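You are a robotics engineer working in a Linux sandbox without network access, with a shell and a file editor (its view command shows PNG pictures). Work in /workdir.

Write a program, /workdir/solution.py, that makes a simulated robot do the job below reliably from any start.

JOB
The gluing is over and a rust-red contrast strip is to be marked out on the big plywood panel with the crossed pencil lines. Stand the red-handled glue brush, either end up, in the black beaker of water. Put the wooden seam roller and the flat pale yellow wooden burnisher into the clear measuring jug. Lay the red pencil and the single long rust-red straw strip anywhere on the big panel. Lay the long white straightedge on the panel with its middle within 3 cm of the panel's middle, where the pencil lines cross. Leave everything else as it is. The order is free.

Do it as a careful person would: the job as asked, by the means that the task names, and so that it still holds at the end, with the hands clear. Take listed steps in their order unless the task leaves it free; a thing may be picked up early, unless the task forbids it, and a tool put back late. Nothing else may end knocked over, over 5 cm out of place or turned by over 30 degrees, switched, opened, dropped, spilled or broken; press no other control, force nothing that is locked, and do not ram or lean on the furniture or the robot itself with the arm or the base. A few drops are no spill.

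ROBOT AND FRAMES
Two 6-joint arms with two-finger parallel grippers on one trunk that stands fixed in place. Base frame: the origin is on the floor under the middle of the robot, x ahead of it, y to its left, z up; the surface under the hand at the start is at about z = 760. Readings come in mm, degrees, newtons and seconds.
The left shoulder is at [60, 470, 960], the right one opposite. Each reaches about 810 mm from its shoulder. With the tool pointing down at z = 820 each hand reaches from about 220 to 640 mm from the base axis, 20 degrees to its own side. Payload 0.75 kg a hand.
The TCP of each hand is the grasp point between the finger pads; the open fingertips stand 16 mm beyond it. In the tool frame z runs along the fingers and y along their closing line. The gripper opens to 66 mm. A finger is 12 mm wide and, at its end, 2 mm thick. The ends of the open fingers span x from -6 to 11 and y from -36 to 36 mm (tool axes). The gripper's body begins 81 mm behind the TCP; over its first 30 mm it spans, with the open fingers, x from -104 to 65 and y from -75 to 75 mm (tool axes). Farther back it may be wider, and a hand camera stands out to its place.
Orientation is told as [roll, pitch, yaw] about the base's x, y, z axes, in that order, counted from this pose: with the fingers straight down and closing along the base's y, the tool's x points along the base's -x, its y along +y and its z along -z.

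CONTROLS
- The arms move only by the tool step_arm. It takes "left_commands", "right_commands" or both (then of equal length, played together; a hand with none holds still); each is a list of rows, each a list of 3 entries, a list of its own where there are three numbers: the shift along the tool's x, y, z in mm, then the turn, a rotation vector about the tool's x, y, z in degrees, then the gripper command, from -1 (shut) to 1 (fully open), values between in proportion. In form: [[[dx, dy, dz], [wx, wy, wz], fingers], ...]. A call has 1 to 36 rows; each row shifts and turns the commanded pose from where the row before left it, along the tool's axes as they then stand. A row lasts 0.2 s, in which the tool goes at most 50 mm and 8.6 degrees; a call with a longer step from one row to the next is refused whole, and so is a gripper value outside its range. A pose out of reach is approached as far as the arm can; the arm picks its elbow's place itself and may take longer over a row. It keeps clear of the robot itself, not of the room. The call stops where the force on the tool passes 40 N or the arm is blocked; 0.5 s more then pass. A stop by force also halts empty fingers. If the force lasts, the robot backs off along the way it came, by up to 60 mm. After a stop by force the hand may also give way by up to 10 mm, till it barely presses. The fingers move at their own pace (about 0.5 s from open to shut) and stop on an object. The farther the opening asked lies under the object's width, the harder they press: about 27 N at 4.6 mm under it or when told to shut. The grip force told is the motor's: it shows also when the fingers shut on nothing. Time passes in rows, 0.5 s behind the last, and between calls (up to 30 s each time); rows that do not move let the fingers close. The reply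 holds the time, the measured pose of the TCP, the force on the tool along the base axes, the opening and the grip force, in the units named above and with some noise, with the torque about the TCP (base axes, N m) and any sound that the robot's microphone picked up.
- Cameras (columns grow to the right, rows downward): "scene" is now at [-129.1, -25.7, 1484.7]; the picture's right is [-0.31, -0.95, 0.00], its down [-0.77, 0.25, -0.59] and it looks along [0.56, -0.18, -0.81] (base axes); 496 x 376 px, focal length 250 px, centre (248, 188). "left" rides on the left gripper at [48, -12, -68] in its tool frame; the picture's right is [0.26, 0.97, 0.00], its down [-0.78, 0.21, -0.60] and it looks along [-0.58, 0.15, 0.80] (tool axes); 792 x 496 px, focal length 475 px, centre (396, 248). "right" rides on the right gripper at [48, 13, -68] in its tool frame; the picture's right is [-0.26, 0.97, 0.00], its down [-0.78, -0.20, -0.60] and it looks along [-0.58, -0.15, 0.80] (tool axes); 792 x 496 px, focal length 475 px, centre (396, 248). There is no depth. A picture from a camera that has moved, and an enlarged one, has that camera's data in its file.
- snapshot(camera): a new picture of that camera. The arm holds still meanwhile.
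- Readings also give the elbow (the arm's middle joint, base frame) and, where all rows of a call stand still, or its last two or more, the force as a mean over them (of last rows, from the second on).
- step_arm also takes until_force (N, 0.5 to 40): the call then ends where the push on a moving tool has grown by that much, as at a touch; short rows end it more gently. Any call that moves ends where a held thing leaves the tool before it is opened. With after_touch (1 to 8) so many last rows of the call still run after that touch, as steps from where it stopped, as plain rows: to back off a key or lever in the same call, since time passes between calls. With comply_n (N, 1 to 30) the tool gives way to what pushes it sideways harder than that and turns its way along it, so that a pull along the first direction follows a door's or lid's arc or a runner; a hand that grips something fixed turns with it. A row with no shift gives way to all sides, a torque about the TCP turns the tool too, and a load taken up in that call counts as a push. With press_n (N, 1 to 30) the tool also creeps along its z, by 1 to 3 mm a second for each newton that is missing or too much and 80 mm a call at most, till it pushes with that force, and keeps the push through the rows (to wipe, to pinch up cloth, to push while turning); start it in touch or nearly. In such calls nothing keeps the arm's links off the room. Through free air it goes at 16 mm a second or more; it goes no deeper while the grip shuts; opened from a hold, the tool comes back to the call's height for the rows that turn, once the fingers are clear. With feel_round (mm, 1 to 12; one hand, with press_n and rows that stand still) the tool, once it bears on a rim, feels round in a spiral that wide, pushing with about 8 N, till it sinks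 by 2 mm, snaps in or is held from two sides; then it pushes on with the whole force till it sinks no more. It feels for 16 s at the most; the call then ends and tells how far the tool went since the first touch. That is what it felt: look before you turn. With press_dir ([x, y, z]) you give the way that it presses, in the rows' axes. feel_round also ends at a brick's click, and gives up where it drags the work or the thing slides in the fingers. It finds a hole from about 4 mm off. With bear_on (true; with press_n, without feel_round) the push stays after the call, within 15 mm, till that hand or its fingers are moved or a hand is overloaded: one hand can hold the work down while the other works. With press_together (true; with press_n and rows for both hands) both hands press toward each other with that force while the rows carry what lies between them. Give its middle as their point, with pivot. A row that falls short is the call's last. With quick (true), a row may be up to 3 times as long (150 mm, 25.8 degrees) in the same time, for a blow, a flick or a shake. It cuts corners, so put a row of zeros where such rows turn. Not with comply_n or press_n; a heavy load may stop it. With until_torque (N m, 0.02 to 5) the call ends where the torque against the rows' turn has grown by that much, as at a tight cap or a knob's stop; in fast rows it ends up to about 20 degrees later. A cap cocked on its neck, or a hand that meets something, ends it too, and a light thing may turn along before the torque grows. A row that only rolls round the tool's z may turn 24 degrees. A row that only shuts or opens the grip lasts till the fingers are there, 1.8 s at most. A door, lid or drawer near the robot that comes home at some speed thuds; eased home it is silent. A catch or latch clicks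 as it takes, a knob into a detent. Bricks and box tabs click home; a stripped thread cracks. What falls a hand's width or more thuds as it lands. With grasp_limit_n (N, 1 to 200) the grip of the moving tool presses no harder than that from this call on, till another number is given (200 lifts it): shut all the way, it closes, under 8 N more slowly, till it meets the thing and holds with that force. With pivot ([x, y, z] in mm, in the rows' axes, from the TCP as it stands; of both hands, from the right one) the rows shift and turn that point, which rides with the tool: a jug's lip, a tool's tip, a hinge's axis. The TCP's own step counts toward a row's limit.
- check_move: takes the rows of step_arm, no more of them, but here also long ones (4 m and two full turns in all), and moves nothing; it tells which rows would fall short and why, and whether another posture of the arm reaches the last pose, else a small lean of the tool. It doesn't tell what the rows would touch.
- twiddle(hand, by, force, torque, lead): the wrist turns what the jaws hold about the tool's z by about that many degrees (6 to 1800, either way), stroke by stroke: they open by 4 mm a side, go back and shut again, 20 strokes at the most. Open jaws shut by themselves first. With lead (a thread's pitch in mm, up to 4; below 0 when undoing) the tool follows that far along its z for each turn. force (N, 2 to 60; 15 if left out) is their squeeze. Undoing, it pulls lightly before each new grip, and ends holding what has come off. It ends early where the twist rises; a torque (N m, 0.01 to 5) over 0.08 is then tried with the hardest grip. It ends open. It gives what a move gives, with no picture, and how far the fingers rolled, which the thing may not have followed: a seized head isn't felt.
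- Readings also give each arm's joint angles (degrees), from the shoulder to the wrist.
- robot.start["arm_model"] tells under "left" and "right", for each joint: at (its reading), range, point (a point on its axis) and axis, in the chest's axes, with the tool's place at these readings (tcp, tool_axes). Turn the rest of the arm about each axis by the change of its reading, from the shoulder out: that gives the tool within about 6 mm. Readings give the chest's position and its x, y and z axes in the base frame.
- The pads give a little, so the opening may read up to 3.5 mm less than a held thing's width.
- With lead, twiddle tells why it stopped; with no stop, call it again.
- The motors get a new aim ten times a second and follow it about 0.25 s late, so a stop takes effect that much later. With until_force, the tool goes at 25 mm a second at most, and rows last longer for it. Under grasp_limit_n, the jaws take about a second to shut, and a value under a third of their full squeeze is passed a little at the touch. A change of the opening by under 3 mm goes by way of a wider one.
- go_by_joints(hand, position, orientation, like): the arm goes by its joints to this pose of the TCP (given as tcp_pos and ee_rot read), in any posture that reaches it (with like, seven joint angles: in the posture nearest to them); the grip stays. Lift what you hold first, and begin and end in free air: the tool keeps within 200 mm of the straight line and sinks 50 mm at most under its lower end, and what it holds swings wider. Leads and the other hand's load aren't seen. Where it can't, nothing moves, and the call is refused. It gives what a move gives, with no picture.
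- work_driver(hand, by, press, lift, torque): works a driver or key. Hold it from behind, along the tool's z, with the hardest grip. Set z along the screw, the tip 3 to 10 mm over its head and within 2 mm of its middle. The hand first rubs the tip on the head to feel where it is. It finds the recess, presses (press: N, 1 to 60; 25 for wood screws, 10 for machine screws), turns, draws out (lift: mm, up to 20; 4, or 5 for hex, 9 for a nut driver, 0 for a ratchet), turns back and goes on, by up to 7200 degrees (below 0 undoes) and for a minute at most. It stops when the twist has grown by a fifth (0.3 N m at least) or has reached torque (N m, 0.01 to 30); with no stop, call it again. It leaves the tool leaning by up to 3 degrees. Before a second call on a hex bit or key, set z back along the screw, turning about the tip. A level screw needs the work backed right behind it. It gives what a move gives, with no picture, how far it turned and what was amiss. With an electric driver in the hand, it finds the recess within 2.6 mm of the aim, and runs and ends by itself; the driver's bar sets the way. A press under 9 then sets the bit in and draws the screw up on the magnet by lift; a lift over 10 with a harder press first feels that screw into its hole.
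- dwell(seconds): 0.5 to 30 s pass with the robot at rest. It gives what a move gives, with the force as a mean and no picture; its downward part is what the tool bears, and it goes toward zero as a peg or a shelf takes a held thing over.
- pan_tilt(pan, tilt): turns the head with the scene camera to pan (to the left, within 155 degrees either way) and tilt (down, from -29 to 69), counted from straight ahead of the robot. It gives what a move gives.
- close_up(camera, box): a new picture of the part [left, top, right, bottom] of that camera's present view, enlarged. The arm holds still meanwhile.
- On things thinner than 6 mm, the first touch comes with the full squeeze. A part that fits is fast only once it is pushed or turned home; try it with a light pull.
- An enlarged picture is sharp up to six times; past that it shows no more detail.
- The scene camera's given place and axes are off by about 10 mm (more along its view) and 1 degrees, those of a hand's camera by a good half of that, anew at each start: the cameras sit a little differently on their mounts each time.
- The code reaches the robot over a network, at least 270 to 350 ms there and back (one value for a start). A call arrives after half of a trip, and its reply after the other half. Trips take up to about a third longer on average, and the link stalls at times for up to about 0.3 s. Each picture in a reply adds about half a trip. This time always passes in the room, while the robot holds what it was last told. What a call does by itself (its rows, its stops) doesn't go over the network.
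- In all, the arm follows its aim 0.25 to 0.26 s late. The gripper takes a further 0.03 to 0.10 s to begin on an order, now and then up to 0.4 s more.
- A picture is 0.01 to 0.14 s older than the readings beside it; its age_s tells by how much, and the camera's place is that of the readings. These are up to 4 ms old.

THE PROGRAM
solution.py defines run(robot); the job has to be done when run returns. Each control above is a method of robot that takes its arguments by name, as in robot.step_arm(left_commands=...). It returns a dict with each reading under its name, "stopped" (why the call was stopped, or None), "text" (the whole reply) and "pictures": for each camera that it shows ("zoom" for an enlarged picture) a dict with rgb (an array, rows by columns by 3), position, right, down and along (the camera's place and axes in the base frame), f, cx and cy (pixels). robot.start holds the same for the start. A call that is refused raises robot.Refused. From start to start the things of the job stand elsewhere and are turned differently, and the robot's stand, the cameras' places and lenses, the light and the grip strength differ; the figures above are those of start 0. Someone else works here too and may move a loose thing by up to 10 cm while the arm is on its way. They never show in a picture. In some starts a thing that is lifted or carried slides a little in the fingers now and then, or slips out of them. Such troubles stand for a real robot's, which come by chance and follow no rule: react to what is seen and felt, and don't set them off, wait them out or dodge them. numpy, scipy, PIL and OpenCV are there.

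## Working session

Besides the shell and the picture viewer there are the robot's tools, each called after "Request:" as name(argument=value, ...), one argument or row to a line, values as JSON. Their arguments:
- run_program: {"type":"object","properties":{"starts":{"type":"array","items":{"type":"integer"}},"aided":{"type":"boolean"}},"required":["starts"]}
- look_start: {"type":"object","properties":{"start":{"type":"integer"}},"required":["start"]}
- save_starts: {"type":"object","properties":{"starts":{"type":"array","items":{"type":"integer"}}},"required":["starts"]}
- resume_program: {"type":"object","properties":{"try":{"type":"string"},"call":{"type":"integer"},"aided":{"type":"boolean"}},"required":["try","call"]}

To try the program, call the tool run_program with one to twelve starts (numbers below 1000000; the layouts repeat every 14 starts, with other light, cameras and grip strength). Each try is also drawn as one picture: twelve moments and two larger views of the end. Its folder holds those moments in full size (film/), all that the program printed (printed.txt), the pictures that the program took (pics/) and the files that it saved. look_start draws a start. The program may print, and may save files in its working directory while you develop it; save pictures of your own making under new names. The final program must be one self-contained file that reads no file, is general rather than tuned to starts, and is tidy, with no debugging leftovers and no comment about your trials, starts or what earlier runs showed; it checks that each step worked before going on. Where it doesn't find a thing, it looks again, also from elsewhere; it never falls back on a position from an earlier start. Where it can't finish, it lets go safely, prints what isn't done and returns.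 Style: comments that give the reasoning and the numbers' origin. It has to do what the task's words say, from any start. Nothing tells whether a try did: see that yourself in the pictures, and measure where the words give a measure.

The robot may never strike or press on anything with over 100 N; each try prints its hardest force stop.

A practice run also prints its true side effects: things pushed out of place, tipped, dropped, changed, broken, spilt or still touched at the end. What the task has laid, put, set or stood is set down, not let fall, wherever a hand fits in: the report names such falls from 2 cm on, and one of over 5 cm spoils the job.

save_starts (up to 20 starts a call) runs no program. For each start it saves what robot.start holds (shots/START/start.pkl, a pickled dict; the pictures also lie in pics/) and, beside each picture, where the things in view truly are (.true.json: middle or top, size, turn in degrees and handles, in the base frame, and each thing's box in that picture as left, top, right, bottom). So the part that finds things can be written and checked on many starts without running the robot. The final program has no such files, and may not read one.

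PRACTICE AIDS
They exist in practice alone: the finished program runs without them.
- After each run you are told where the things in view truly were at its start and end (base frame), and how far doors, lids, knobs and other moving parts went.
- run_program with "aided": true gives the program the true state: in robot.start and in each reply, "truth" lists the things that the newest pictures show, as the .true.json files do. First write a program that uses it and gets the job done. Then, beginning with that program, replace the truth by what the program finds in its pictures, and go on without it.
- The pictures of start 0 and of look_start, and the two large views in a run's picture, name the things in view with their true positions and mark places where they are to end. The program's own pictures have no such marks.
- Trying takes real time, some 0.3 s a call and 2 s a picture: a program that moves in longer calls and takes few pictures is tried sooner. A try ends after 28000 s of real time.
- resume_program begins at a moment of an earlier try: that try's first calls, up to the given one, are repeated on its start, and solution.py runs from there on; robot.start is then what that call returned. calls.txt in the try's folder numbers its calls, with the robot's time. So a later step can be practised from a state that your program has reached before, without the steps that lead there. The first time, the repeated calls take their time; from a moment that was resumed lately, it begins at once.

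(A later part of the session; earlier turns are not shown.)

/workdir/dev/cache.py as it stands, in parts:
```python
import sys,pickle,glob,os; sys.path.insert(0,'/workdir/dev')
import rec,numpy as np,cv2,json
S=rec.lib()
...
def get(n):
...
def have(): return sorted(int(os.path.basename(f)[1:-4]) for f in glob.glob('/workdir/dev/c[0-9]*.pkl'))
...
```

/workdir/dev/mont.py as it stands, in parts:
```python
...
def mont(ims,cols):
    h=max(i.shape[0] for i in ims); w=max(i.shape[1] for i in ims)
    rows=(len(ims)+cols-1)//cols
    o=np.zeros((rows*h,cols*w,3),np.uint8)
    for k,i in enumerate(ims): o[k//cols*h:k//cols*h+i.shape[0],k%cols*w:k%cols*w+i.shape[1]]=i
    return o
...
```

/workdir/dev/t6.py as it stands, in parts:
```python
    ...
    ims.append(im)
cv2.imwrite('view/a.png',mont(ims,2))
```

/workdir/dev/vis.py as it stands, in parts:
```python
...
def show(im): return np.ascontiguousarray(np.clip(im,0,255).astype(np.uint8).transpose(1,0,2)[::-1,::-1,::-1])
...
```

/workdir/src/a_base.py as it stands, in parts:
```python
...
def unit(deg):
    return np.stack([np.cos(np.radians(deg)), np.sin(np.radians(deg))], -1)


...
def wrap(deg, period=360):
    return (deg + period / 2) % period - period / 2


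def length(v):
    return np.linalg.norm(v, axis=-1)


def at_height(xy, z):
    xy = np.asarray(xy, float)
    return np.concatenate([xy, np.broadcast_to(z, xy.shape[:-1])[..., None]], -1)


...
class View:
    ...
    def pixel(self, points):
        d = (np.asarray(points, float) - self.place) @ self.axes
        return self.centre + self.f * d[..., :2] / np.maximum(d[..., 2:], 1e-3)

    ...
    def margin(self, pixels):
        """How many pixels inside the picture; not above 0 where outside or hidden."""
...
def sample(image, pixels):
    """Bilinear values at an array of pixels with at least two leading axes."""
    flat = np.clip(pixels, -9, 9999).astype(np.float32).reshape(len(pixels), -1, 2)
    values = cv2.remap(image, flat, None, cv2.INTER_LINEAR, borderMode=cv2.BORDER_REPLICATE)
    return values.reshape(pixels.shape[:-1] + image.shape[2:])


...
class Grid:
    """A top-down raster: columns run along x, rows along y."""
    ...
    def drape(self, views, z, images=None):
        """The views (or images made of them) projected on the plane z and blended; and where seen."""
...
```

Request:
run_program(
  starts=[14,16,17,18,20,23,27],
)

```text
start 14: the program ran to its end; ended at 48 s after 31 calls; force stops 0; side effects: none; picture: runs/007_start14/film.png
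truly, at the start (base frame, mm): red glue brush middle [512.0, -262.0, 773.0], turned 168.0 degrees; black mixing beaker middle [350.0, -320.0, 803.0], turned 90.0 degrees; wooden seam roller middle [541.0, -144.0, 782.0], turned 90.0 degrees; measuring jug middle [355.0, 90.0, 832.0], turned 180.0 degrees; boxwood burnisher middle [367.0, -132.0, 772.0], turned 160.0 degrees; pencil middle [464.0, -478.0, 764.0], turned 168.0 degrees; pencilled plywood panel middle [549.0, -151.0, 765.0], turned 135.0 degrees; rust stock straw middle [450.0, -480.0, 760.0], its own corners [[590.0, -479.0, 762.0], [310.0, -473.0, 760.0], [310.0, -482.0, 760.0], [590.0, -488.0, 761.0]], 100% lying open; white straightedge middle [601.0, -51.0, 773.0], turned 90.0 degrees; press hand wheel middle [441.0, 585.0, 1016.0], turned to 0.0 degrees (shut 0.0, open 2088.0); mint nozzle cap middle [350.0, 300.0, 919.0], turned 90.0 degrees; press platen middle [435.0, 585.0, 858.0], slid to 0.0 (shut 0.0, open 58.0); white glue bottle middle [350.0, 300.0, 833.0], turned 90.0 degrees; trimmed straw wedge middle [404.0, -217.0, 769.0], its own corners [[478.0, -207.0, 769.0], [329.0, -222.0, 769.0], [330.0, -231.0, 769.0], [478.0, -208.0, 769.0]], 100% lying open; seam roller wheel middle [475.0, -150.0, 784.0], turned to -2.9 degrees (shut 0.0, open 360.0); veneer slip middle [590.0, -360.0, 760.0], turned 145.0 degrees
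truly, at the end (base frame, mm): red glue brush middle [512.0, -262.0, 773.0], turned 168.0 degrees; black mixing beaker middle [350.0, -320.0, 803.0], turned 90.0 degrees; wooden seam roller middle [541.0, -144.0, 782.0], turned 90.0 degrees; measuring jug middle [355.0, 90.0, 832.0], turned 180.0 degrees; boxwood burnisher middle [367.0, -132.0, 772.0], turned 160.0 degrees; pencil middle [464.0, -478.0, 764.0], turned 168.0 degrees; pencilled plywood panel middle [549.0, -151.0, 765.0], turned 135.0 degrees; rust stock straw middle [450.0, -480.0, 760.0], its own corners [[590.0, -479.0, 762.0], [310.0, -473.0, 760.0], [310.0, -482.0, 760.0], [590.0, -488.0, 761.0]], 100% lying open; white straightedge middle [601.0, -51.0, 773.0], turned 90.0 degrees; press hand wheel middle [441.0, 585.0, 1016.0], turned to 0.0 degrees (shut 0.0, open 2088.0); mint nozzle cap middle [350.0, 300.0, 919.0], turned 90.0 degrees; press platen middle [435.0, 585.0, 858.0], slid to 0.0 (shut 0.0, open 58.0); trimmed straw wedge middle [404.0, -217.0, 769.0], its own corners [[478.0, -207.0, 769.0], [329.0, -222.0, 769.0], [330.0, -231.0, 769.0], [478.0, -208.0, 769.0]], 100% lying open; white glue bottle middle [350.0, 300.0, 833.0], turned 90.0 degrees; small hammer middle [454.0, -605.0, 771.0], turned 28.0 degrees; veneer slip middle [590.0, -360.0, 760.0], turned 145.0 degrees
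truly, parts that move: press hand wheel turns from 0 (shut) to 2088 (open) degrees: 0 at the start, 0 to 0 on the way, 0 at the end; press platen slides from 0 (shut) to 58 (open) mm: 0 at the start, 0 to 0 on the way, 0 at the end; seam roller wheel turns from 0 (shut) to 360 (open) degrees: -2.9 at the start, -2.9 to -2.9 on the way, -2.9 at the end
11 [0.5, 0.5, 0.3, 0.3, 0.6, 0.9, 1.5, 0.6, 0.4, 0.8, 0.5]

start 16: the program ran to its end; ended at 47 s after 31 calls; force stops 0; side effects: none; picture: runs/007_start16/film.png
truly, at the start (base frame, mm): red glue brush middle [522.0, -297.0, 773.0], turned -1.0 degrees; black mixing beaker middle [400.0, -370.0, 803.0], turned 90.0 degrees; wooden seam roller middle [591.0, -194.0, 782.0], turned 90.0 degrees; measuring jug middle [405.0, 40.0, 832.0], turned 180.0 degrees; boxwood burnisher middle [432.0, -238.0, 774.0], turned 180.0 degrees; pencil middle [498.0, -513.0, 764.0], turned -177.0 degrees; pencilled plywood panel middle [599.0, -201.0, 765.0], turned 135.0 degrees; rust stock straw middle [500.0, -530.0, 760.0], its own corners [[640.0, -529.0, 760.0], [360.0, -522.0, 760.0], [360.0, -531.0, 760.0], [640.0, -538.0, 760.0]], 100% lying open; white straightedge middle [482.0, -147.0, 773.0], turned 90.0 degrees; press hand wheel middle [491.0, 535.0, 1016.0], turned to 0.0 degrees (shut 0.0, open 2088.0); press platen middle [485.0, 535.0, 858.0], slid to 0.0 (shut 0.0, open 58.0); mint nozzle cap middle [400.0, 250.0, 919.0], turned 90.0 degrees; white glue bottle middle [400.0, 250.0, 833.0], turned 90.0 degrees; trimmed straw wedge middle [454.0, -267.0, 769.0], its own corners [[528.0, -257.0, 769.0], [379.0, -272.0, 769.0], [380.0, -281.0, 769.0], [528.0, -258.0, 769.0]], 100%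 lying open; seam roller wheel middle [525.0, -200.0, 784.0], turned to -2.9 degrees (shut 0.0, open 360.0)
truly, at the end (base frame, mm): red glue brush middle [522.0, -297.0, 773.0], turned -1.0 degrees; black mixing beaker middle [400.0, -370.0, 803.0], turned 90.0 degrees; wooden seam roller middle [591.0, -194.0, 782.0], turned 90.0 degrees; measuring jug middle [405.0, 40.0, 832.0], turned 180.0 degrees; boxwood burnisher middle [432.0, -238.0, 774.0], turned 180.0 degrees; pencil middle [498.0, -513.0, 764.0], turned -177.0 degrees; pencilled plywood panel middle [599.0, -201.0, 765.0], turned 135.0 degrees; rust stock straw middle [500.0, -530.0, 760.0], its own corners [[640.0, -529.0, 760.0], [360.0, -522.0, 760.0], [360.0, -531.0, 760.0], [640.0, -538.0, 760.0]], 100% lying open; white straightedge middle [482.0, -147.0, 773.0], turned 90.0 degrees; press hand wheel middle [491.0, 535.0, 1016.0], turned to 0.0 degrees (shut 0.0, open 2088.0); press platen middle [485.0, 535.0, 858.0], slid to 0.0 (shut 0.0, open 58.0); trimmed straw wedge middle [454.0, -267.0, 769.0], its own corners [[528.0, -257.0, 769.0], [379.0, -272.0, 769.0], [380.0, -281.0, 769.0], [528.0, -258.0, 769.0]], 100% lying open; mint nozzle cap middle [400.0, 250.0, 919.0], turned 90.0 degrees; seam roller wheel middle [525.0, -200.0, 784.0], turned to -2.9 degrees (shut 0.0, open 360.0); small hammer middle [504.0, -655.0, 771.0], turned 28.0 degrees; white glue bottle middle [400.0, 250.0, 833.0], turned 90.0 degrees
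truly, parts that move: press hand wheel turns from 0 (shut) to 2088 (open) degrees: 0 at the start, 0 to 0 on the way, 0 at the end; press platen slides from 0 (shut) to 58 (open) mm: 0 at the start, 0 to 0 on the way, 0 at the end; seam roller wheel turns from 0 (shut) to 360 (open) degrees: -2.9 at the start, -2.9 to -2.9 on the way, -2.9 at the end
11 [0.3, 0.3, 0.2, 0.3, 0.6, 0.8, 0.5, 0.3, 0.7, 0.3]

start 17: the program ran to its end; ended at 46 s after 31 calls; force stops 0; side effects: none; picture: runs/007_start17/film.png
truly, at the start (base frame, mm): red glue brush middle [575.0, -327.0, 773.0], turned -5.0 degrees; black mixing beaker middle [400.0, -420.0, 803.0], turned 90.0 degrees; wooden seam roller middle [591.0, -244.0, 782.0], turned 90.0 degrees; measuring jug middle [405.0, -10.0, 832.0], turned 180.0 degrees; boxwood burnisher middle [418.0, -234.0, 772.0], turned -10.0 degrees; pencil middle [582.0, -570.0, 764.0], turned -159.0 degrees; pencilled plywood panel middle [599.0, -251.0, 765.0], turned 135.0 degrees; rust stock straw middle [500.0, -580.0, 761.0], its own corners [[640.0, -579.0, 762.0], [360.0, -572.0, 760.0], [360.0, -581.0, 760.0], [640.0, -588.0, 762.0]], 100% lying open; white straightedge middle [572.0, -120.0, 773.0], turned 90.0 degrees; press hand wheel middle [491.0, 485.0, 1016.0], turned to 0.0 degrees (shut 0.0, open 2088.0); press platen middle [485.0, 485.0, 858.0], slid to 0.0 (shut 0.0, open 58.0); mint nozzle cap middle [400.0, 200.0, 919.0], turned 90.0 degrees; trimmed straw wedge middle [454.0, -317.0, 769.0], its own corners [[528.0, -307.0, 769.0], [379.0, -322.0, 769.0], [380.0, -331.0, 769.0], [528.0, -308.0, 769.0]], 100% lying open; white glue bottle middle [400.0, 200.0, 833.0], turned 90.0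 degrees; seam roller wheel middle [525.0, -250.0, 784.0], turned to -2.9 degrees (shut 0.0, open 360.0)
truly, at the end (base frame, mm): red glue brush middle [575.0, -327.0, 773.0], turned -5.0 degrees; black mixing beaker middle [400.0, -420.0, 803.0], turned 90.0 degrees; wooden seam roller middle [591.0, -244.0, 782.0], turned 90.0 degrees; measuring jug middle [405.0, -10.0, 832.0], turned 180.0 degrees; boxwood burnisher middle [418.0, -234.0, 772.0], turned -10.0 degrees; pencil middle [582.0, -570.0, 764.0], turned -159.0 degrees; pencilled plywood panel middle [599.0, -251.0, 765.0], turned 135.0 degrees; rust stock straw middle [500.0, -580.0, 761.0], its own corners [[640.0, -579.0, 762.0], [360.0, -572.0, 760.0], [360.0, -581.0, 760.0], [640.0, -588.0, 762.0]], 100% lying open; white straightedge middle [572.0, -120.0, 773.0], turned 90.0 degrees; press hand wheel middle [491.0, 485.0, 1016.0], turned to 0.0 degrees (shut 0.0, open 2088.0); press platen middle [485.0, 485.0, 858.0], slid to 0.0 (shut 0.0, open 58.0); mint nozzle cap middle [400.0, 200.0, 919.0], turned 90.0 degrees; seam roller wheel middle [525.0, -250.0, 784.0], turned to -2.9 degrees (shut 0.0, open 360.0); white glue bottle middle [400.0, 200.0, 833.0], turned 90.0 degrees; small hammer middle [504.0, -705.0, 771.0], turned 28.0 degrees; veneer glue spreader middle [686.0, -428.0, 762.0], turned 82.0 degrees
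truly, parts that move: press hand wheel turns from 0 (shut) to 2088 (open) degrees: 0 at the start, 0 to 0 on the way, 0 at the end; press platen slides from 0 (shut) to 58 (open) mm: 0 at the start, 0 to 0 on the way, 0 at the end; seam roller wheel turns from 0 (shut) to 360 (open) degrees: -2.9 at the start, -2.9 to -2.9 on the way, -2.9 at the end
11 [0.4, 0.4, 0.4, 0.4, 0.6, 0.6, 1.4, 0.5, 1.6, 0.5]

start 18: the program ran to its end; ended at 52 s after 32 calls; force stops 0; side effects: none; picture: runs/007_start18/film.png
truly, at the start (base frame, mm): red glue brush middle [509.0, -267.0, 773.0], turned -78.0 degrees; black mixing beaker middle [350.0, -320.0, 803.0], turned 90.0 degrees; wooden seam roller middle [541.0, -144.0, 782.0], turned 90.0 degrees; measuring jug middle [355.0, 90.0, 832.0], turned 180.0 degrees; boxwood burnisher middle [366.0, -110.0, 764.0], turned -148.0 degrees; pencil middle [495.0, -417.0, 764.0], turned 172.0 degrees; pencilled plywood panel middle [549.0, -151.0, 765.0], turned 135.0 degrees; rust stock straw middle [450.0, -480.0, 760.0], its own corners [[590.0, -479.0, 760.0], [310.0, -472.0, 760.0], [310.0, -481.0, 760.0], [590.0, -488.0, 760.0]], 100% lying open; white straightedge middle [522.0, -20.0, 773.0], turned 90.0 degrees; mint nozzle cap middle [350.0, 300.0, 919.0], turned 90.0 degrees; masking tape roll middle [700.0, -460.0, 886.0], turned 70.0 degrees; masking tape roll middle [506.0, 90.0, 814.0], turned -70.0 degrees; long teal straw middle [727.0, -450.0, 884.0], its own corners [[673.0, -442.0, 760.0], [794.0, -467.0, 1001.0], [794.0, -459.0, 1001.0], [673.0, -434.0, 761.0]], 82% lying open; long teal straw middle [725.0, -482.0, 889.0], its own corners [[664.0, -470.0, 761.0], [799.0,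 -509.0, 1008.0], [802.0, -501.0, 1008.0], [667.0, -462.0, 760.0]], 91% lying open; long teal straw middle [730.0, -451.0, 887.0], its own corners [[673.0, -443.0, 760.0], [802.0, -468.0, 1004.0], [802.0, -459.0, 1005.0], [674.0, -434.0, 761.0]], 86% lying open; long teal straw middle [728.0, -483.0, 892.0], its own corners [[664.0, -471.0, 761.0], [805.0, -511.0, 1013.0], [808.0, -503.0, 1012.0], [667.0, -463.0, 760.0]], 88% lying open
truly, at the end (base frame, mm): red glue brush middle [509.0, -267.0, 773.0], turned -78.0 degrees; black mixing beaker middle [350.0, -320.0, 803.0], turned 90.0 degrees; wooden seam roller middle [541.0, -144.0, 782.0], turned 90.0 degrees; measuring jug middle [355.0, 90.0, 832.0], turned 180.0 degrees; boxwood burnisher middle [366.0, -110.0, 764.0], turned -148.0 degrees; pencil middle [495.0, -417.0, 764.0], turned 172.0 degrees; pencilled plywood panel middle [549.0, -151.0, 765.0], turned 135.0 degrees; rust stock straw middle [450.0, -480.0, 760.0], its own corners [[590.0, -479.0, 760.0], [310.0, -472.0, 760.0], [310.0, -481.0, 760.0], [590.0, -488.0, 760.0]], 100% lying open; white straightedge middle [522.0, -20.0, 773.0], turned 90.0 degrees; mint nozzle cap middle [350.0, 300.0, 919.0], turned 90.0 degrees; trimmed straw wedge middle [404.0, -217.0, 769.0], its own corners [[478.0, -207.0, 769.0], [329.0, -222.0, 769.0], [330.0, -231.0, 769.0], [478.0, -208.0, 769.0]], 100% lying open; small hammer middle [454.0, -605.0, 771.0], turned 28.0 degrees; white glue bottle middle [350.0, 300.0, 833.0], turned 90.0 degrees; seam roller wheel middle [475.0, -150.0, 784.0], turned to -2.9 degrees (shut 0.0, open 360.0); press hand wheel middle [441.0, 585.0, 1016.0], turned to 0.0 degrees (shut 0.0, open 2088.0); masking tape roll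 middle [700.0, -460.0, 886.0], turned 70.0 degrees
truly, parts that move: press hand wheel turns from 0 (shut) to 2088 (open) degrees: 0 at the start, 0 to 0 on the way, 0 at the end; seam roller wheel turns from 0 (shut) to 360 (open) degrees: -2.9 at the start, -2.9 to -2.9 on the way, -2.9 at the end
11 [0.3, 0.4, 0.2, 0.2, 0.5, 0.7, 3.7, 0.4, 0.3, 0.4, 0.4]

start 20: the program ran to its end; ended at 48 s after 31 calls; force stops 0; side effects: none; picture: runs/007_start20/film.png
truly, at the start (base frame, mm): red glue brush middle [460.0, -320.0, 773.0], turned -172.0 degrees; black mixing beaker middle [350.0, -420.0, 803.0], turned 90.0 degrees; wooden seam roller middle [541.0, -244.0, 782.0], turned 90.0 degrees; measuring jug middle [355.0, -10.0, 832.0], turned 180.0 degrees; boxwood burnisher middle [391.0, -223.0, 773.0], turned 139.0 degrees; pencil middle [484.0, -571.0, 764.0], turned 165.0 degrees; pencilled plywood panel middle [549.0, -251.0, 765.0], turned 135.0 degrees; rust stock straw middle [450.0, -580.0, 760.0], its own corners [[590.0, -578.0, 760.0], [310.0, -573.0, 760.0], [310.0, -582.0, 760.0], [590.0, -587.0, 760.0]], 100% lying open; white straightedge middle [559.0, -120.0, 773.0], turned 90.0 degrees; press hand wheel middle [441.0, 485.0, 1016.0], turned to 0.0 degrees (shut 0.0, open 2088.0); press platen middle [435.0, 485.0, 858.0], slid to 0.0 (shut 0.0, open 58.0); mint nozzle cap middle [350.0, 200.0, 919.0], turned 90.0 degrees; trimmed straw wedge middle [404.0, -317.0, 769.0], its own corners [[478.0, -307.0, 769.0], [329.0, -322.0, 769.0], [330.0, -330.0, 769.0], [478.0, -309.0, 769.0]], 100% lying open; white glue bottle middle [350.0, 200.0, 833.0], turned 90.0 degrees; seam roller wheel middle [475.0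, -250.0, 784.0], turned to -2.9 degrees (shut 0.0, open 360.0); veneer slip middle [590.0, -460.0, 760.0], turned 145.0 degrees
truly, at the end (base frame, mm): red glue brush middle [460.0, -320.0, 773.0], turned -172.0 degrees; black mixing beaker middle [350.0, -420.0, 803.0], turned 90.0 degrees; wooden seam roller middle [541.0, -244.0, 782.0], turned 90.0 degrees; measuring jug middle [355.0, -10.0, 832.0], turned 180.0 degrees; boxwood burnisher middle [391.0, -223.0, 773.0], turned 139.0 degrees; pencil middle [484.0, -571.0, 764.0], turned 165.0 degrees; pencilled plywood panel middle [549.0, -251.0, 765.0], turned 135.0 degrees; rust stock straw middle [450.0, -580.0, 760.0], its own corners [[590.0, -578.0, 760.0], [310.0, -573.0, 760.0], [310.0, -582.0, 760.0], [590.0, -587.0, 760.0]], 100% lying open; white straightedge middle [559.0, -120.0, 773.0], turned 90.0 degrees; press hand wheel middle [441.0, 485.0, 1016.0], turned to 0.0 degrees (shut 0.0, open 2088.0); press platen middle [435.0, 485.0, 858.0], slid to 0.0 (shut 0.0, open 58.0); seam roller wheel middle [475.0, -250.0, 784.0], turned to -2.9 degrees (shut 0.0, open 360.0); mint nozzle cap middle [350.0, 200.0, 919.0], turned 90.0 degrees; veneer slip middle [590.0, -460.0, 760.0], turned 145.0 degrees; veneer glue spreader middle [636.0, -428.0, 762.0], turned 82.0 degrees; small hammer middle [454.0, -705.0, 771.0], turned 28.0 degrees
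truly, parts that move: press hand wheel turns from 0 (shut) to 2088 (open) degrees: 0 at the start, 0 to 0 on the way, 0 at the end; press platen slides from 0 (shut) to 58 (open) mm: 0 at the start, 0 to 0 on the way, 0 at the end; seam roller wheel turns from 0 (shut) to 360 (open) degrees: -2.9 at the start, -2.9 to -2.9 on the way, -2.9 at the end
11 [0.4, 0.2, 0.3, 0.3, 0.5, 0.3, 0.6, 1.1, 0.4, 0.9, 0.3]

start 23: the program ran to its end; ended at 52 s after 32 calls; force stops 0; side effects: none; picture: runs/007_start23/film.png
truly, at the start (base frame, mm): red glue brush middle [508.0, -243.0, 773.0], turned -2.0 degrees; black mixing beaker middle [350.0, -320.0, 803.0], turned 90.0 degrees; wooden seam roller middle [541.0, -144.0, 782.0], turned 90.0 degrees; measuring jug middle [355.0, 90.0, 832.0], turned -180.0 degrees; boxwood burnisher middle [381.0, -92.0, 769.0], turned -162.0 degrees; pencil middle [451.0, -481.0, 764.0], turned -1.0 degrees; pencilled plywood panel middle [549.0, -151.0, 765.0], turned 135.0 degrees; rust stock straw middle [450.0, -480.0, 760.0], its own corners [[590.0, -479.0, 762.0], [310.0, -472.0, 760.0], [310.0, -481.0, 760.0], [590.0, -488.0, 761.0]], 100% lying open; white straightedge middle [554.0, -12.0, 773.0], turned 90.0 degrees; mint nozzle cap middle [350.0, 300.0, 919.0], turned 90.0 degrees; masking tape roll middle [506.0, 90.0, 814.0], turned -70.0 degrees; straw sliver middle [504.0, 89.0, 787.0], its own corners [[523.0, 56.0, 760.0], [482.0, 118.0, 817.0], [485.0, 121.0, 817.0], [527.0, 58.0, 760.0]], 100% lying open; white glue bottle middle [350.0, 300.0, 833.0], turned 90.0 degrees; masking tape roll middle [506.0, 89.0, 778.0], turned 160.0 degrees; seam roller wheel middle [475.0, -150.0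, 784.0], turned to -2.9 degrees (shut 0.0, open 360.0); straw sliver middle [525.0, 96.0, 761.0], its own corners [[537.0, 74.0, 760.0], [519.0, 121.0, 760.0], [513.0, 118.0, 760.0], [531.0, 72.0, 760.0]], 100% lying open
truly, at the end (base frame, mm): red glue brush middle [508.0, -243.0, 773.0], turned -2.0 degrees; black mixing beaker middle [350.0, -320.0, 803.0], turned 90.0 degrees; wooden seam roller middle [541.0, -144.0, 782.0], turned 90.0 degrees; measuring jug middle [355.0, 90.0, 832.0], turned -180.0 degrees; boxwood burnisher middle [381.0, -92.0, 769.0], turned -162.0 degrees; pencil middle [451.0, -481.0, 764.0], turned -1.0 degrees; pencilled plywood panel middle [549.0, -151.0, 765.0], turned 135.0 degrees; rust stock straw middle [450.0, -480.0, 760.0], its own corners [[590.0, -479.0, 762.0], [310.0, -472.0, 760.0], [310.0, -481.0, 760.0], [590.0, -488.0, 761.0]], 100% lying open; white straightedge middle [554.0, -12.0, 773.0], turned 90.0 degrees; mint nozzle cap middle [350.0, 300.0, 919.0], turned 90.0 degrees; trimmed straw wedge middle [404.0, -217.0, 769.0], its own corners [[478.0, -207.0, 769.0], [329.0, -222.0, 769.0], [330.0, -230.0, 769.0], [478.0, -208.0, 769.0]], 100% lying open; small hammer middle [454.0, -605.0, 771.0], turned 28.0 degrees; white glue bottle middle [350.0, 300.0, 833.0], turned 90.0 degrees; seam roller wheel middle [475.0, -150.0, 784.0], turned to -2.9 degrees (shut 0.0, open 360.0); masking tape roll middle [700.0, -460.0, 886.0], turned 70.0 degrees; veneer glue spreader middle [636.0, -328.0, 762.0], turned 82.0 degrees
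truly, parts that move: seam roller wheel turns from 0 (shut) to 360 (open) degrees: -2.9 at the start, -2.9 to -2.9 on the way, -2.9 at the end; press hand wheel turns from 0 (shut) to 2088 (open) degrees: 0 at the start, 0 to 0 on the way, 0 at the end
11 [0.3, 0.4, 0.2, 0.2, 0.5, 1.3, 3.3, 0.4, 0.3, 0.5, 0.5]

start 27: the program ran to its end; ended at 49 s after 31 calls; force stops 0; side effects: none; picture: runs/007_start27/film.png
truly, at the start (base frame, mm): red glue brush middle [500.0, -395.0, 764.0], turned -11.0 degrees; black mixing beaker middle [350.0, -320.0, 803.0], turned 90.0 degrees; wooden seam roller middle [541.0, -144.0, 782.0], turned 90.0 degrees; measuring jug middle [355.0, 90.0, 832.0], turned 180.0 degrees; boxwood burnisher middle [344.0, -144.0, 771.0], turned 153.0 degrees; pencil middle [376.0, -504.0, 764.0], turned 0.0 degrees; pencilled plywood panel middle [549.0, -151.0, 765.0], turned 135.0 degrees; rust stock straw middle [450.0, -480.0, 760.0], its own corners [[590.0, -479.0, 760.0], [310.0, -472.0, 760.0], [310.0, -481.0, 760.0], [590.0, -488.0, 760.0]], 100% lying open; white straightedge middle [522.0, -20.0, 773.0], turned 90.0 degrees; press hand wheel middle [441.0, 585.0, 1016.0], turned to 0.0 degrees (shut 0.0, open 2088.0); mint nozzle cap middle [350.0, 300.0, 919.0], turned 90.0 degrees; press platen middle [435.0, 585.0, 858.0], slid to 0.0 (shut 0.0, open 58.0); white glue bottle middle [350.0, 300.0, 833.0], turned 90.0 degrees; masking tape roll middle [700.0, -460.0, 886.0], turned 70.0 degrees; long teal straw middle [727.0, -450.0, 884.0], its own corners [[673.0, -442.0, 760.0], [794.0, -467.0, 1001.0], [794.0, -459.0, 1001.0], [673.0, -434.0, 761.0]], 82% lying open; long teal straw middle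 [725.0, -482.0, 889.0], its own corners [[664.0, -470.0, 761.0], [799.0, -509.0, 1008.0], [802.0, -501.0, 1008.0], [667.0, -462.0, 760.0]], 91% lying open
truly, at the end (base frame, mm): red glue brush middle [500.0, -395.0, 764.0], turned -11.0 degrees; black mixing beaker middle [350.0, -320.0, 803.0], turned 90.0 degrees; wooden seam roller middle [541.0, -144.0, 782.0], turned 90.0 degrees; measuring jug middle [355.0, 90.0, 832.0], turned 180.0 degrees; boxwood burnisher middle [344.0, -144.0, 771.0], turned 153.0 degrees; pencil middle [376.0, -504.0, 764.0], turned 0.0 degrees; pencilled plywood panel middle [549.0, -151.0, 765.0], turned 135.0 degrees; rust stock straw middle [450.0, -480.0, 760.0], its own corners [[590.0, -479.0, 760.0], [310.0, -472.0, 760.0], [310.0, -481.0, 760.0], [590.0, -488.0, 760.0]], 100% lying open; white straightedge middle [522.0, -20.0, 773.0], turned 90.0 degrees; press hand wheel middle [441.0, 585.0, 1016.0], turned to 0.0 degrees (shut 0.0, open 2088.0); mint nozzle cap middle [350.0, 300.0, 919.0], turned 90.0 degrees; press platen middle [435.0, 585.0, 858.0], slid to 0.0 (shut 0.0, open 58.0); trimmed straw wedge middle [404.0, -217.0, 769.0], its own corners [[478.0, -207.0, 769.0], [329.0, -222.0, 769.0], [330.0, -231.0, 769.0], [478.0, -208.0, 769.0]], 100% lying open; white glue bottle middle [350.0, 300.0, 833.0], turned 90.0 degrees; small hammer middle [454.0, -605.0, 771.0], turned 28.0 degrees; seam roller wheel middle [475.0, -150.0, 784.0], turned to -2.9 degrees (shut 0.0, open 360.0)
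truly, parts that move: press hand wheel turns from 0 (shut) to 2088 (open) degrees: 0 at the start, 0 to 0 on the way, 0 at the end; press platen slides from 0 (shut) to 58 (open) mm: 0 at the start, 0 to 0 on the way, 0 at the end; seam roller wheel turns from 0 (shut) to 360 (open) degrees: -2.9 at the start, -2.9 to -2.9 on the way, -2.9 at the end
11 [0.4, 0.5, 0.1, 0.2, 0.5, 0.6, 2.1, 0.5, 0.3, 0.9, 0.3]
```

```bash
cd /workdir && python3 dev/cache.py runs/007_start*; cat > dev/m1.py <<'E'
import sys; sys.path.insert(0,'/workdir/dev')
from cache import *; from vis import show; from mont import mont
ims=[]
for n in map(int,sys.argv[1:]):
    c=get(n); g=S.Grid((260,-720),(860,200),1.0); m,ok=g.drape(c.views,S.PANEL); im=show(m); cv2.putText(im,str(n),(5,20),0,.7,(0,255,255),2); ims.append(im)
cv2.imwrite('view/a.png',mont(ims,2))
E
python3 dev/m1.py 14 22 25 35
```

```text
(no output)
```

View /workdir/view/a.png

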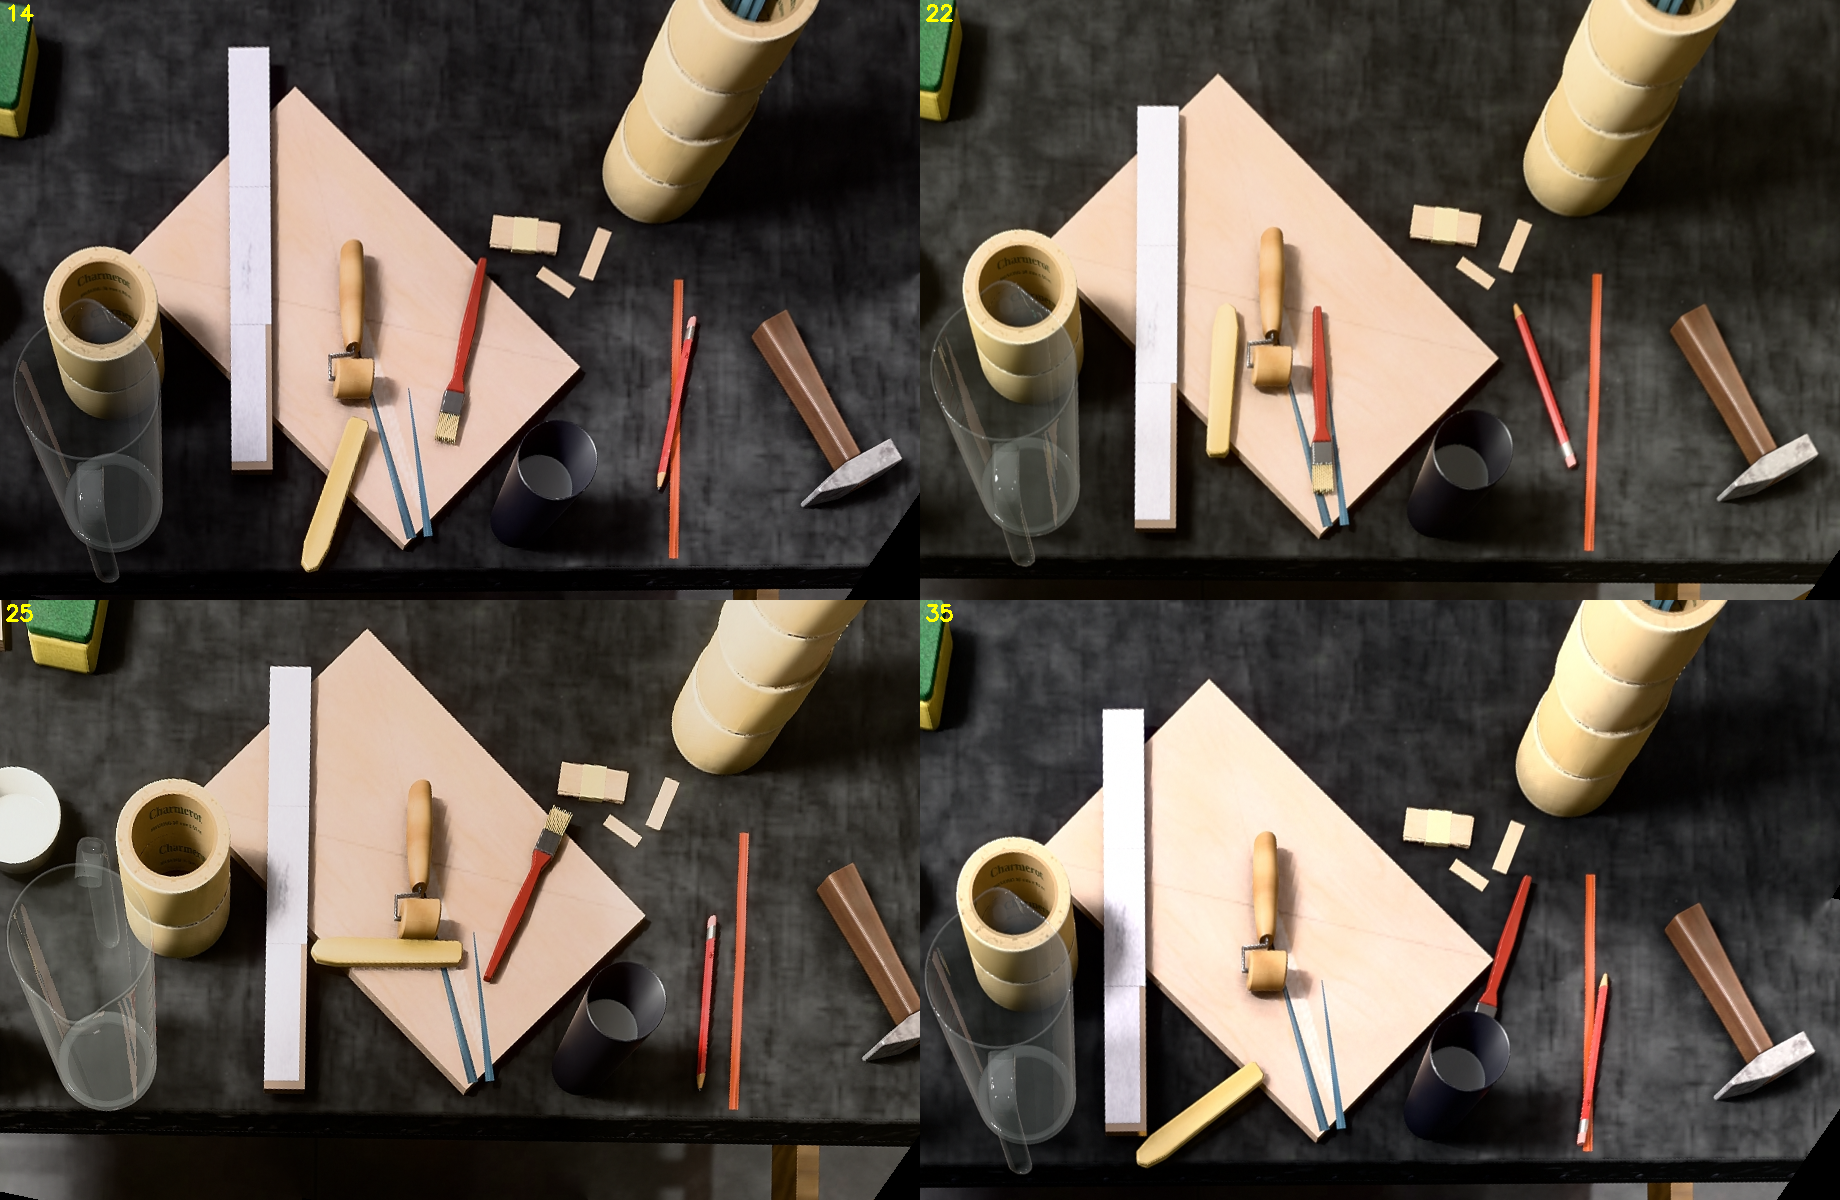

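```bash
cd /workdir && cat > dev/m2.py <<'E'
import sys; sys.path.insert(0,'/workdir/dev')
from cache import *; from vis import show; from mont import mont
c=get(int(sys.argv[1]))
ims=[cv2.resize(v.rgb[...,::-1],None,fx=.6,fy=.6,interpolation=cv2.INTER_AREA) for v in c.hand]
cv2.imwrite('view/a.png',mont(ims,4))
E
python3 dev/m2.py 14
```

```text
(no output)
```

View /workdir/view/a.png

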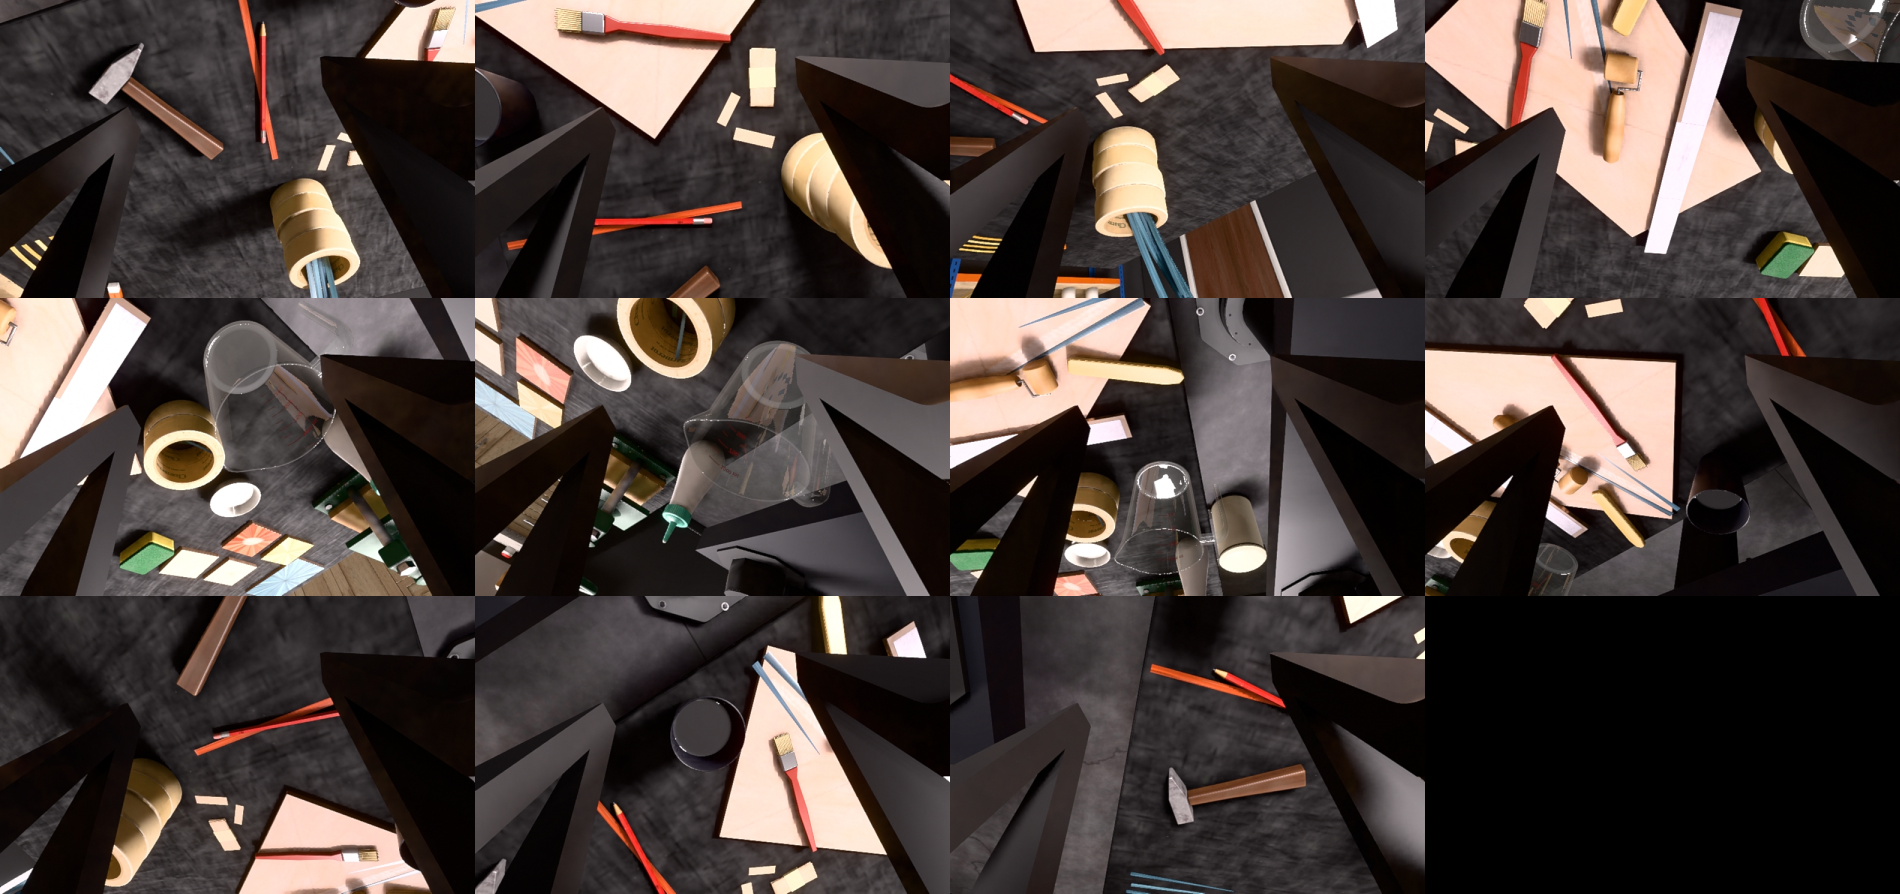

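```bash
cd /workdir && cat > dev/m3.py <<'E'
import sys; sys.path.insert(0,'/workdir/dev')
from cache import *; from vis import show; from mont import mont
import collections
def tomap(c):
    pc=np.array(c.truth['pencilled plywood panel']['centre'][:2])+[1,1]
    Rm=S.rot('z',S.wrap(c.panel.angle-45,180))[:2,:2]
    return (lambda p:(np.asarray(p,float)[...,:2]-pc)@Rm.T+c.panel.middle),S.wrap(c.panel.angle-45,180),pc
if __name__=='__main__':
  st=collections.defaultdict(list); crops=[]
  for n in have():
    c=get(n); f,da,pc=tomap(c); T=c.truth
    def line(name,a,b,z,yaw=None,off=0):
        t=T[name]; y=(t['yaw'] if yaw is None else yaw)+da
        return S.at_height(f(t['centre'])+np.linspace(a,b,15)[:,None]*S.unit(y)+off*S.unit(y+90),z)
    P={'panel':S.at_height(f(pc+np.linspace([110,10],[60,-50],15)),769),'table':S.at_height(f(pc+np.linspace([180,-100],[260,-20],15)),760),
       'burn':line('boxwood burnisher',-50,50,T['boxwood burnisher']['centre'][2]+4),'roller':line('wooden seam roller',-20,55,790,0,-6),
       'brush':line('red glue brush',-10,10,T['red glue brush']['centre'][2]+3),'pencil':line('pencil',-50,50,766),
       'straw':np.r_[line('rust stock straw',115,135,760,-1.4),line('rust stock straw',-135,-115,760,-1.4)],'edge':line('white straightedge',0,150,777,0),
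       'hammer':S.at_height(f(pc+np.linspace([-60,-435],[0,-405],15)),778)}
    for k,p in P.items():
        for kind,vs in (('s',c.views),('h',c.hand)):
            for v in vs:
                u=v.pixel(p); ok=v.margin(u)>3
                if ok.sum()>8 and S.length(p[0]-v.place)<(2000 if kind=='s' else 480): st[k,kind].append(np.median(S.sample(v.rgb,u[ok][:,None])[:,0],0))
    g=S.Grid(f(pc)+[-110,-45],f(pc)+[75,45],.4)
    if n in(14,16): crops+=[show(g.drape([v],783)[0]) for v in [c.hand[3]]]+[show(g.drape(c.views,783)[0])]
  for (k,kind),v in sorted(st.items()):
    v=np.array(v,float); r,g,b=v.T; q=lambda x:np.round(np.percentile(x,[0,10,50,90,100]),2).tolist()
    print(k,kind,len(v),'R',q(r),'g/r',q(g/r),'b/r',q(b/r),'hue',q((g-b)/(r-b+1e-3)))
  cv2.imwrite('view/a.png',mont(crops,4))
E
python3 dev/m3.py
```

```text
brush h 69 R [150.0, 170.8, 200.0, 248.0, 255.0] g/r [0.26, 0.28, 0.4, 0.63, 0.73] b/r [0.15, 0.17, 0.37, 0.6, 0.73] hue [-0.04, 0.05, 0.1, 0.14, 0.15]
brush s 28 R [145.0, 150.7, 181.5, 207.0, 255.0] g/r [0.26, 0.27, 0.3, 0.35, 0.42] b/r [0.17, 0.18, 0.19, 0.26, 0.36] hue [0.09, 0.1, 0.12, 0.14, 0.15]
burn h 32 R [197.0, 227.5, 254.75, 255.0, 255.0] g/r [0.79, 0.83, 0.87, 0.96, 1.0] b/r [0.53, 0.54, 0.63, 0.83, 0.88] hue [0.54, 0.56, 0.64, 0.82, 0.98]
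burn s 23 R [206.0, 219.2, 246.0, 255.0, 255.0] g/r [0.82, 0.83, 0.86, 0.89, 0.9] b/r [0.54, 0.55, 0.63, 0.67, 0.7] hue [0.59, 0.6, 0.64, 0.68, 0.71]
edge h 21 R [210.0, 220.0, 250.0, 255.0, 255.0] g/r [0.89, 0.95, 0.97, 1.0, 1.0] b/r [0.88, 0.97, 1.0, 1.04, 1.06] hue [-7000.0, -5.99, 0.0, 2.0, 4.5]
edge s 22 R [159.5, 211.0, 228.0, 251.9, 255.0] g/r [0.93, 0.94, 0.96, 1.0, 1.0] b/r [0.94, 0.98, 1.0, 1.04, 1.05] hue [-11000.0, -4600.0, -0.48, 3.97, 5.5]
hammer h 43 R [88.0, 103.0, 126.0, 146.0, 153.0] g/r [0.59, 0.64, 0.7, 0.76, 0.78] b/r [0.33, 0.43, 0.54, 0.62, 0.68] hue [0.28, 0.32, 0.37, 0.41, 0.46]
hammer s 28 R [76.0, 90.2, 130.0, 160.7, 173.0] g/r [0.59, 0.63, 0.7, 0.74, 0.74] b/r [0.35, 0.37, 0.52, 0.59, 0.6] hue [0.31, 0.35, 0.37, 0.42, 0.45]
panel h 32 R [216.0, 230.0, 252.5, 255.0, 255.0] g/r [0.79, 0.85, 0.87, 0.93, 0.99] b/r [0.68, 0.76, 0.8, 0.85, 0.91] hue [0.28, 0.31, 0.37, 0.57, 0.91]
panel s 17 R [217.0, 223.4, 237.0, 255.0, 255.0] g/r [0.83, 0.84, 0.86, 0.9, 0.94] b/r [0.73, 0.75, 0.78, 0.84, 0.86] hue [0.31, 0.32, 0.37, 0.43, 0.58]
pencil h 59 R [166.0, 189.8, 227.0, 255.0, 255.0] g/r [0.18, 0.22, 0.26, 0.4, 0.78] b/r [0.1, 0.15, 0.22, 0.38, 0.74] hue [0.02, 0.03, 0.07, 0.09, 0.15]
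pencil s 22 R [154.0, 195.5, 237.0, 251.9, 255.0] g/r [0.19, 0.24, 0.39, 0.47, 0.53] b/r [0.11, 0.18, 0.36, 0.45, 0.51] hue [0.02, 0.02, 0.05, 0.07, 0.09]
roller h 34 R [200.0, 221.9, 243.75, 255.0, 255.0] g/r [0.72, 0.75, 0.78, 0.84, 0.85] b/r [0.48, 0.51, 0.55, 0.59, 0.62] hue [0.44, 0.47, 0.51, 0.59, 0.64]
roller s 25 R [209.0, 214.8, 239.0, 254.6, 255.0] g/r [0.74, 0.76, 0.78, 0.82, 0.86] b/r [0.5, 0.52, 0.55, 0.6, 0.63] hue [0.46, 0.48, 0.51, 0.54, 0.62]
straw h 61 R [90.0, 179.0, 234.0, 255.0, 255.0] g/r [0.25, 0.38, 0.44, 0.51, 0.53] b/r [0.03, 0.14, 0.24, 0.36, 0.41] hue [0.12, 0.22, 0.26, 0.3, 0.32]
straw s 32 R [137.0, 210.55, 233.0, 252.4, 255.0] g/r [0.26, 0.41, 0.47, 0.55, 0.7] b/r [0.15, 0.16, 0.3, 0.43, 0.57] hue [0.11, 0.2, 0.25, 0.29, 0.31]
table h 7 R [44.0, 44.0, 66.0, 77.4, 87.0] g/r [0.91, 0.92, 0.96, 0.99, 1.0] b/r [0.8, 0.86, 0.92, 1.06, 1.14] hue [0.0, 0.0, 0.5, 1.8, 3.0]
table s 14 R [29.0, 35.6, 45.5, 53.1, 58.0] g/r [0.83, 0.87, 0.94, 0.98, 0.98] b/r [0.73, 0.83, 0.88, 1.05, 1.08] hue [-2000.0, -1000.0, 0.33, 1.12, 1.5]
```

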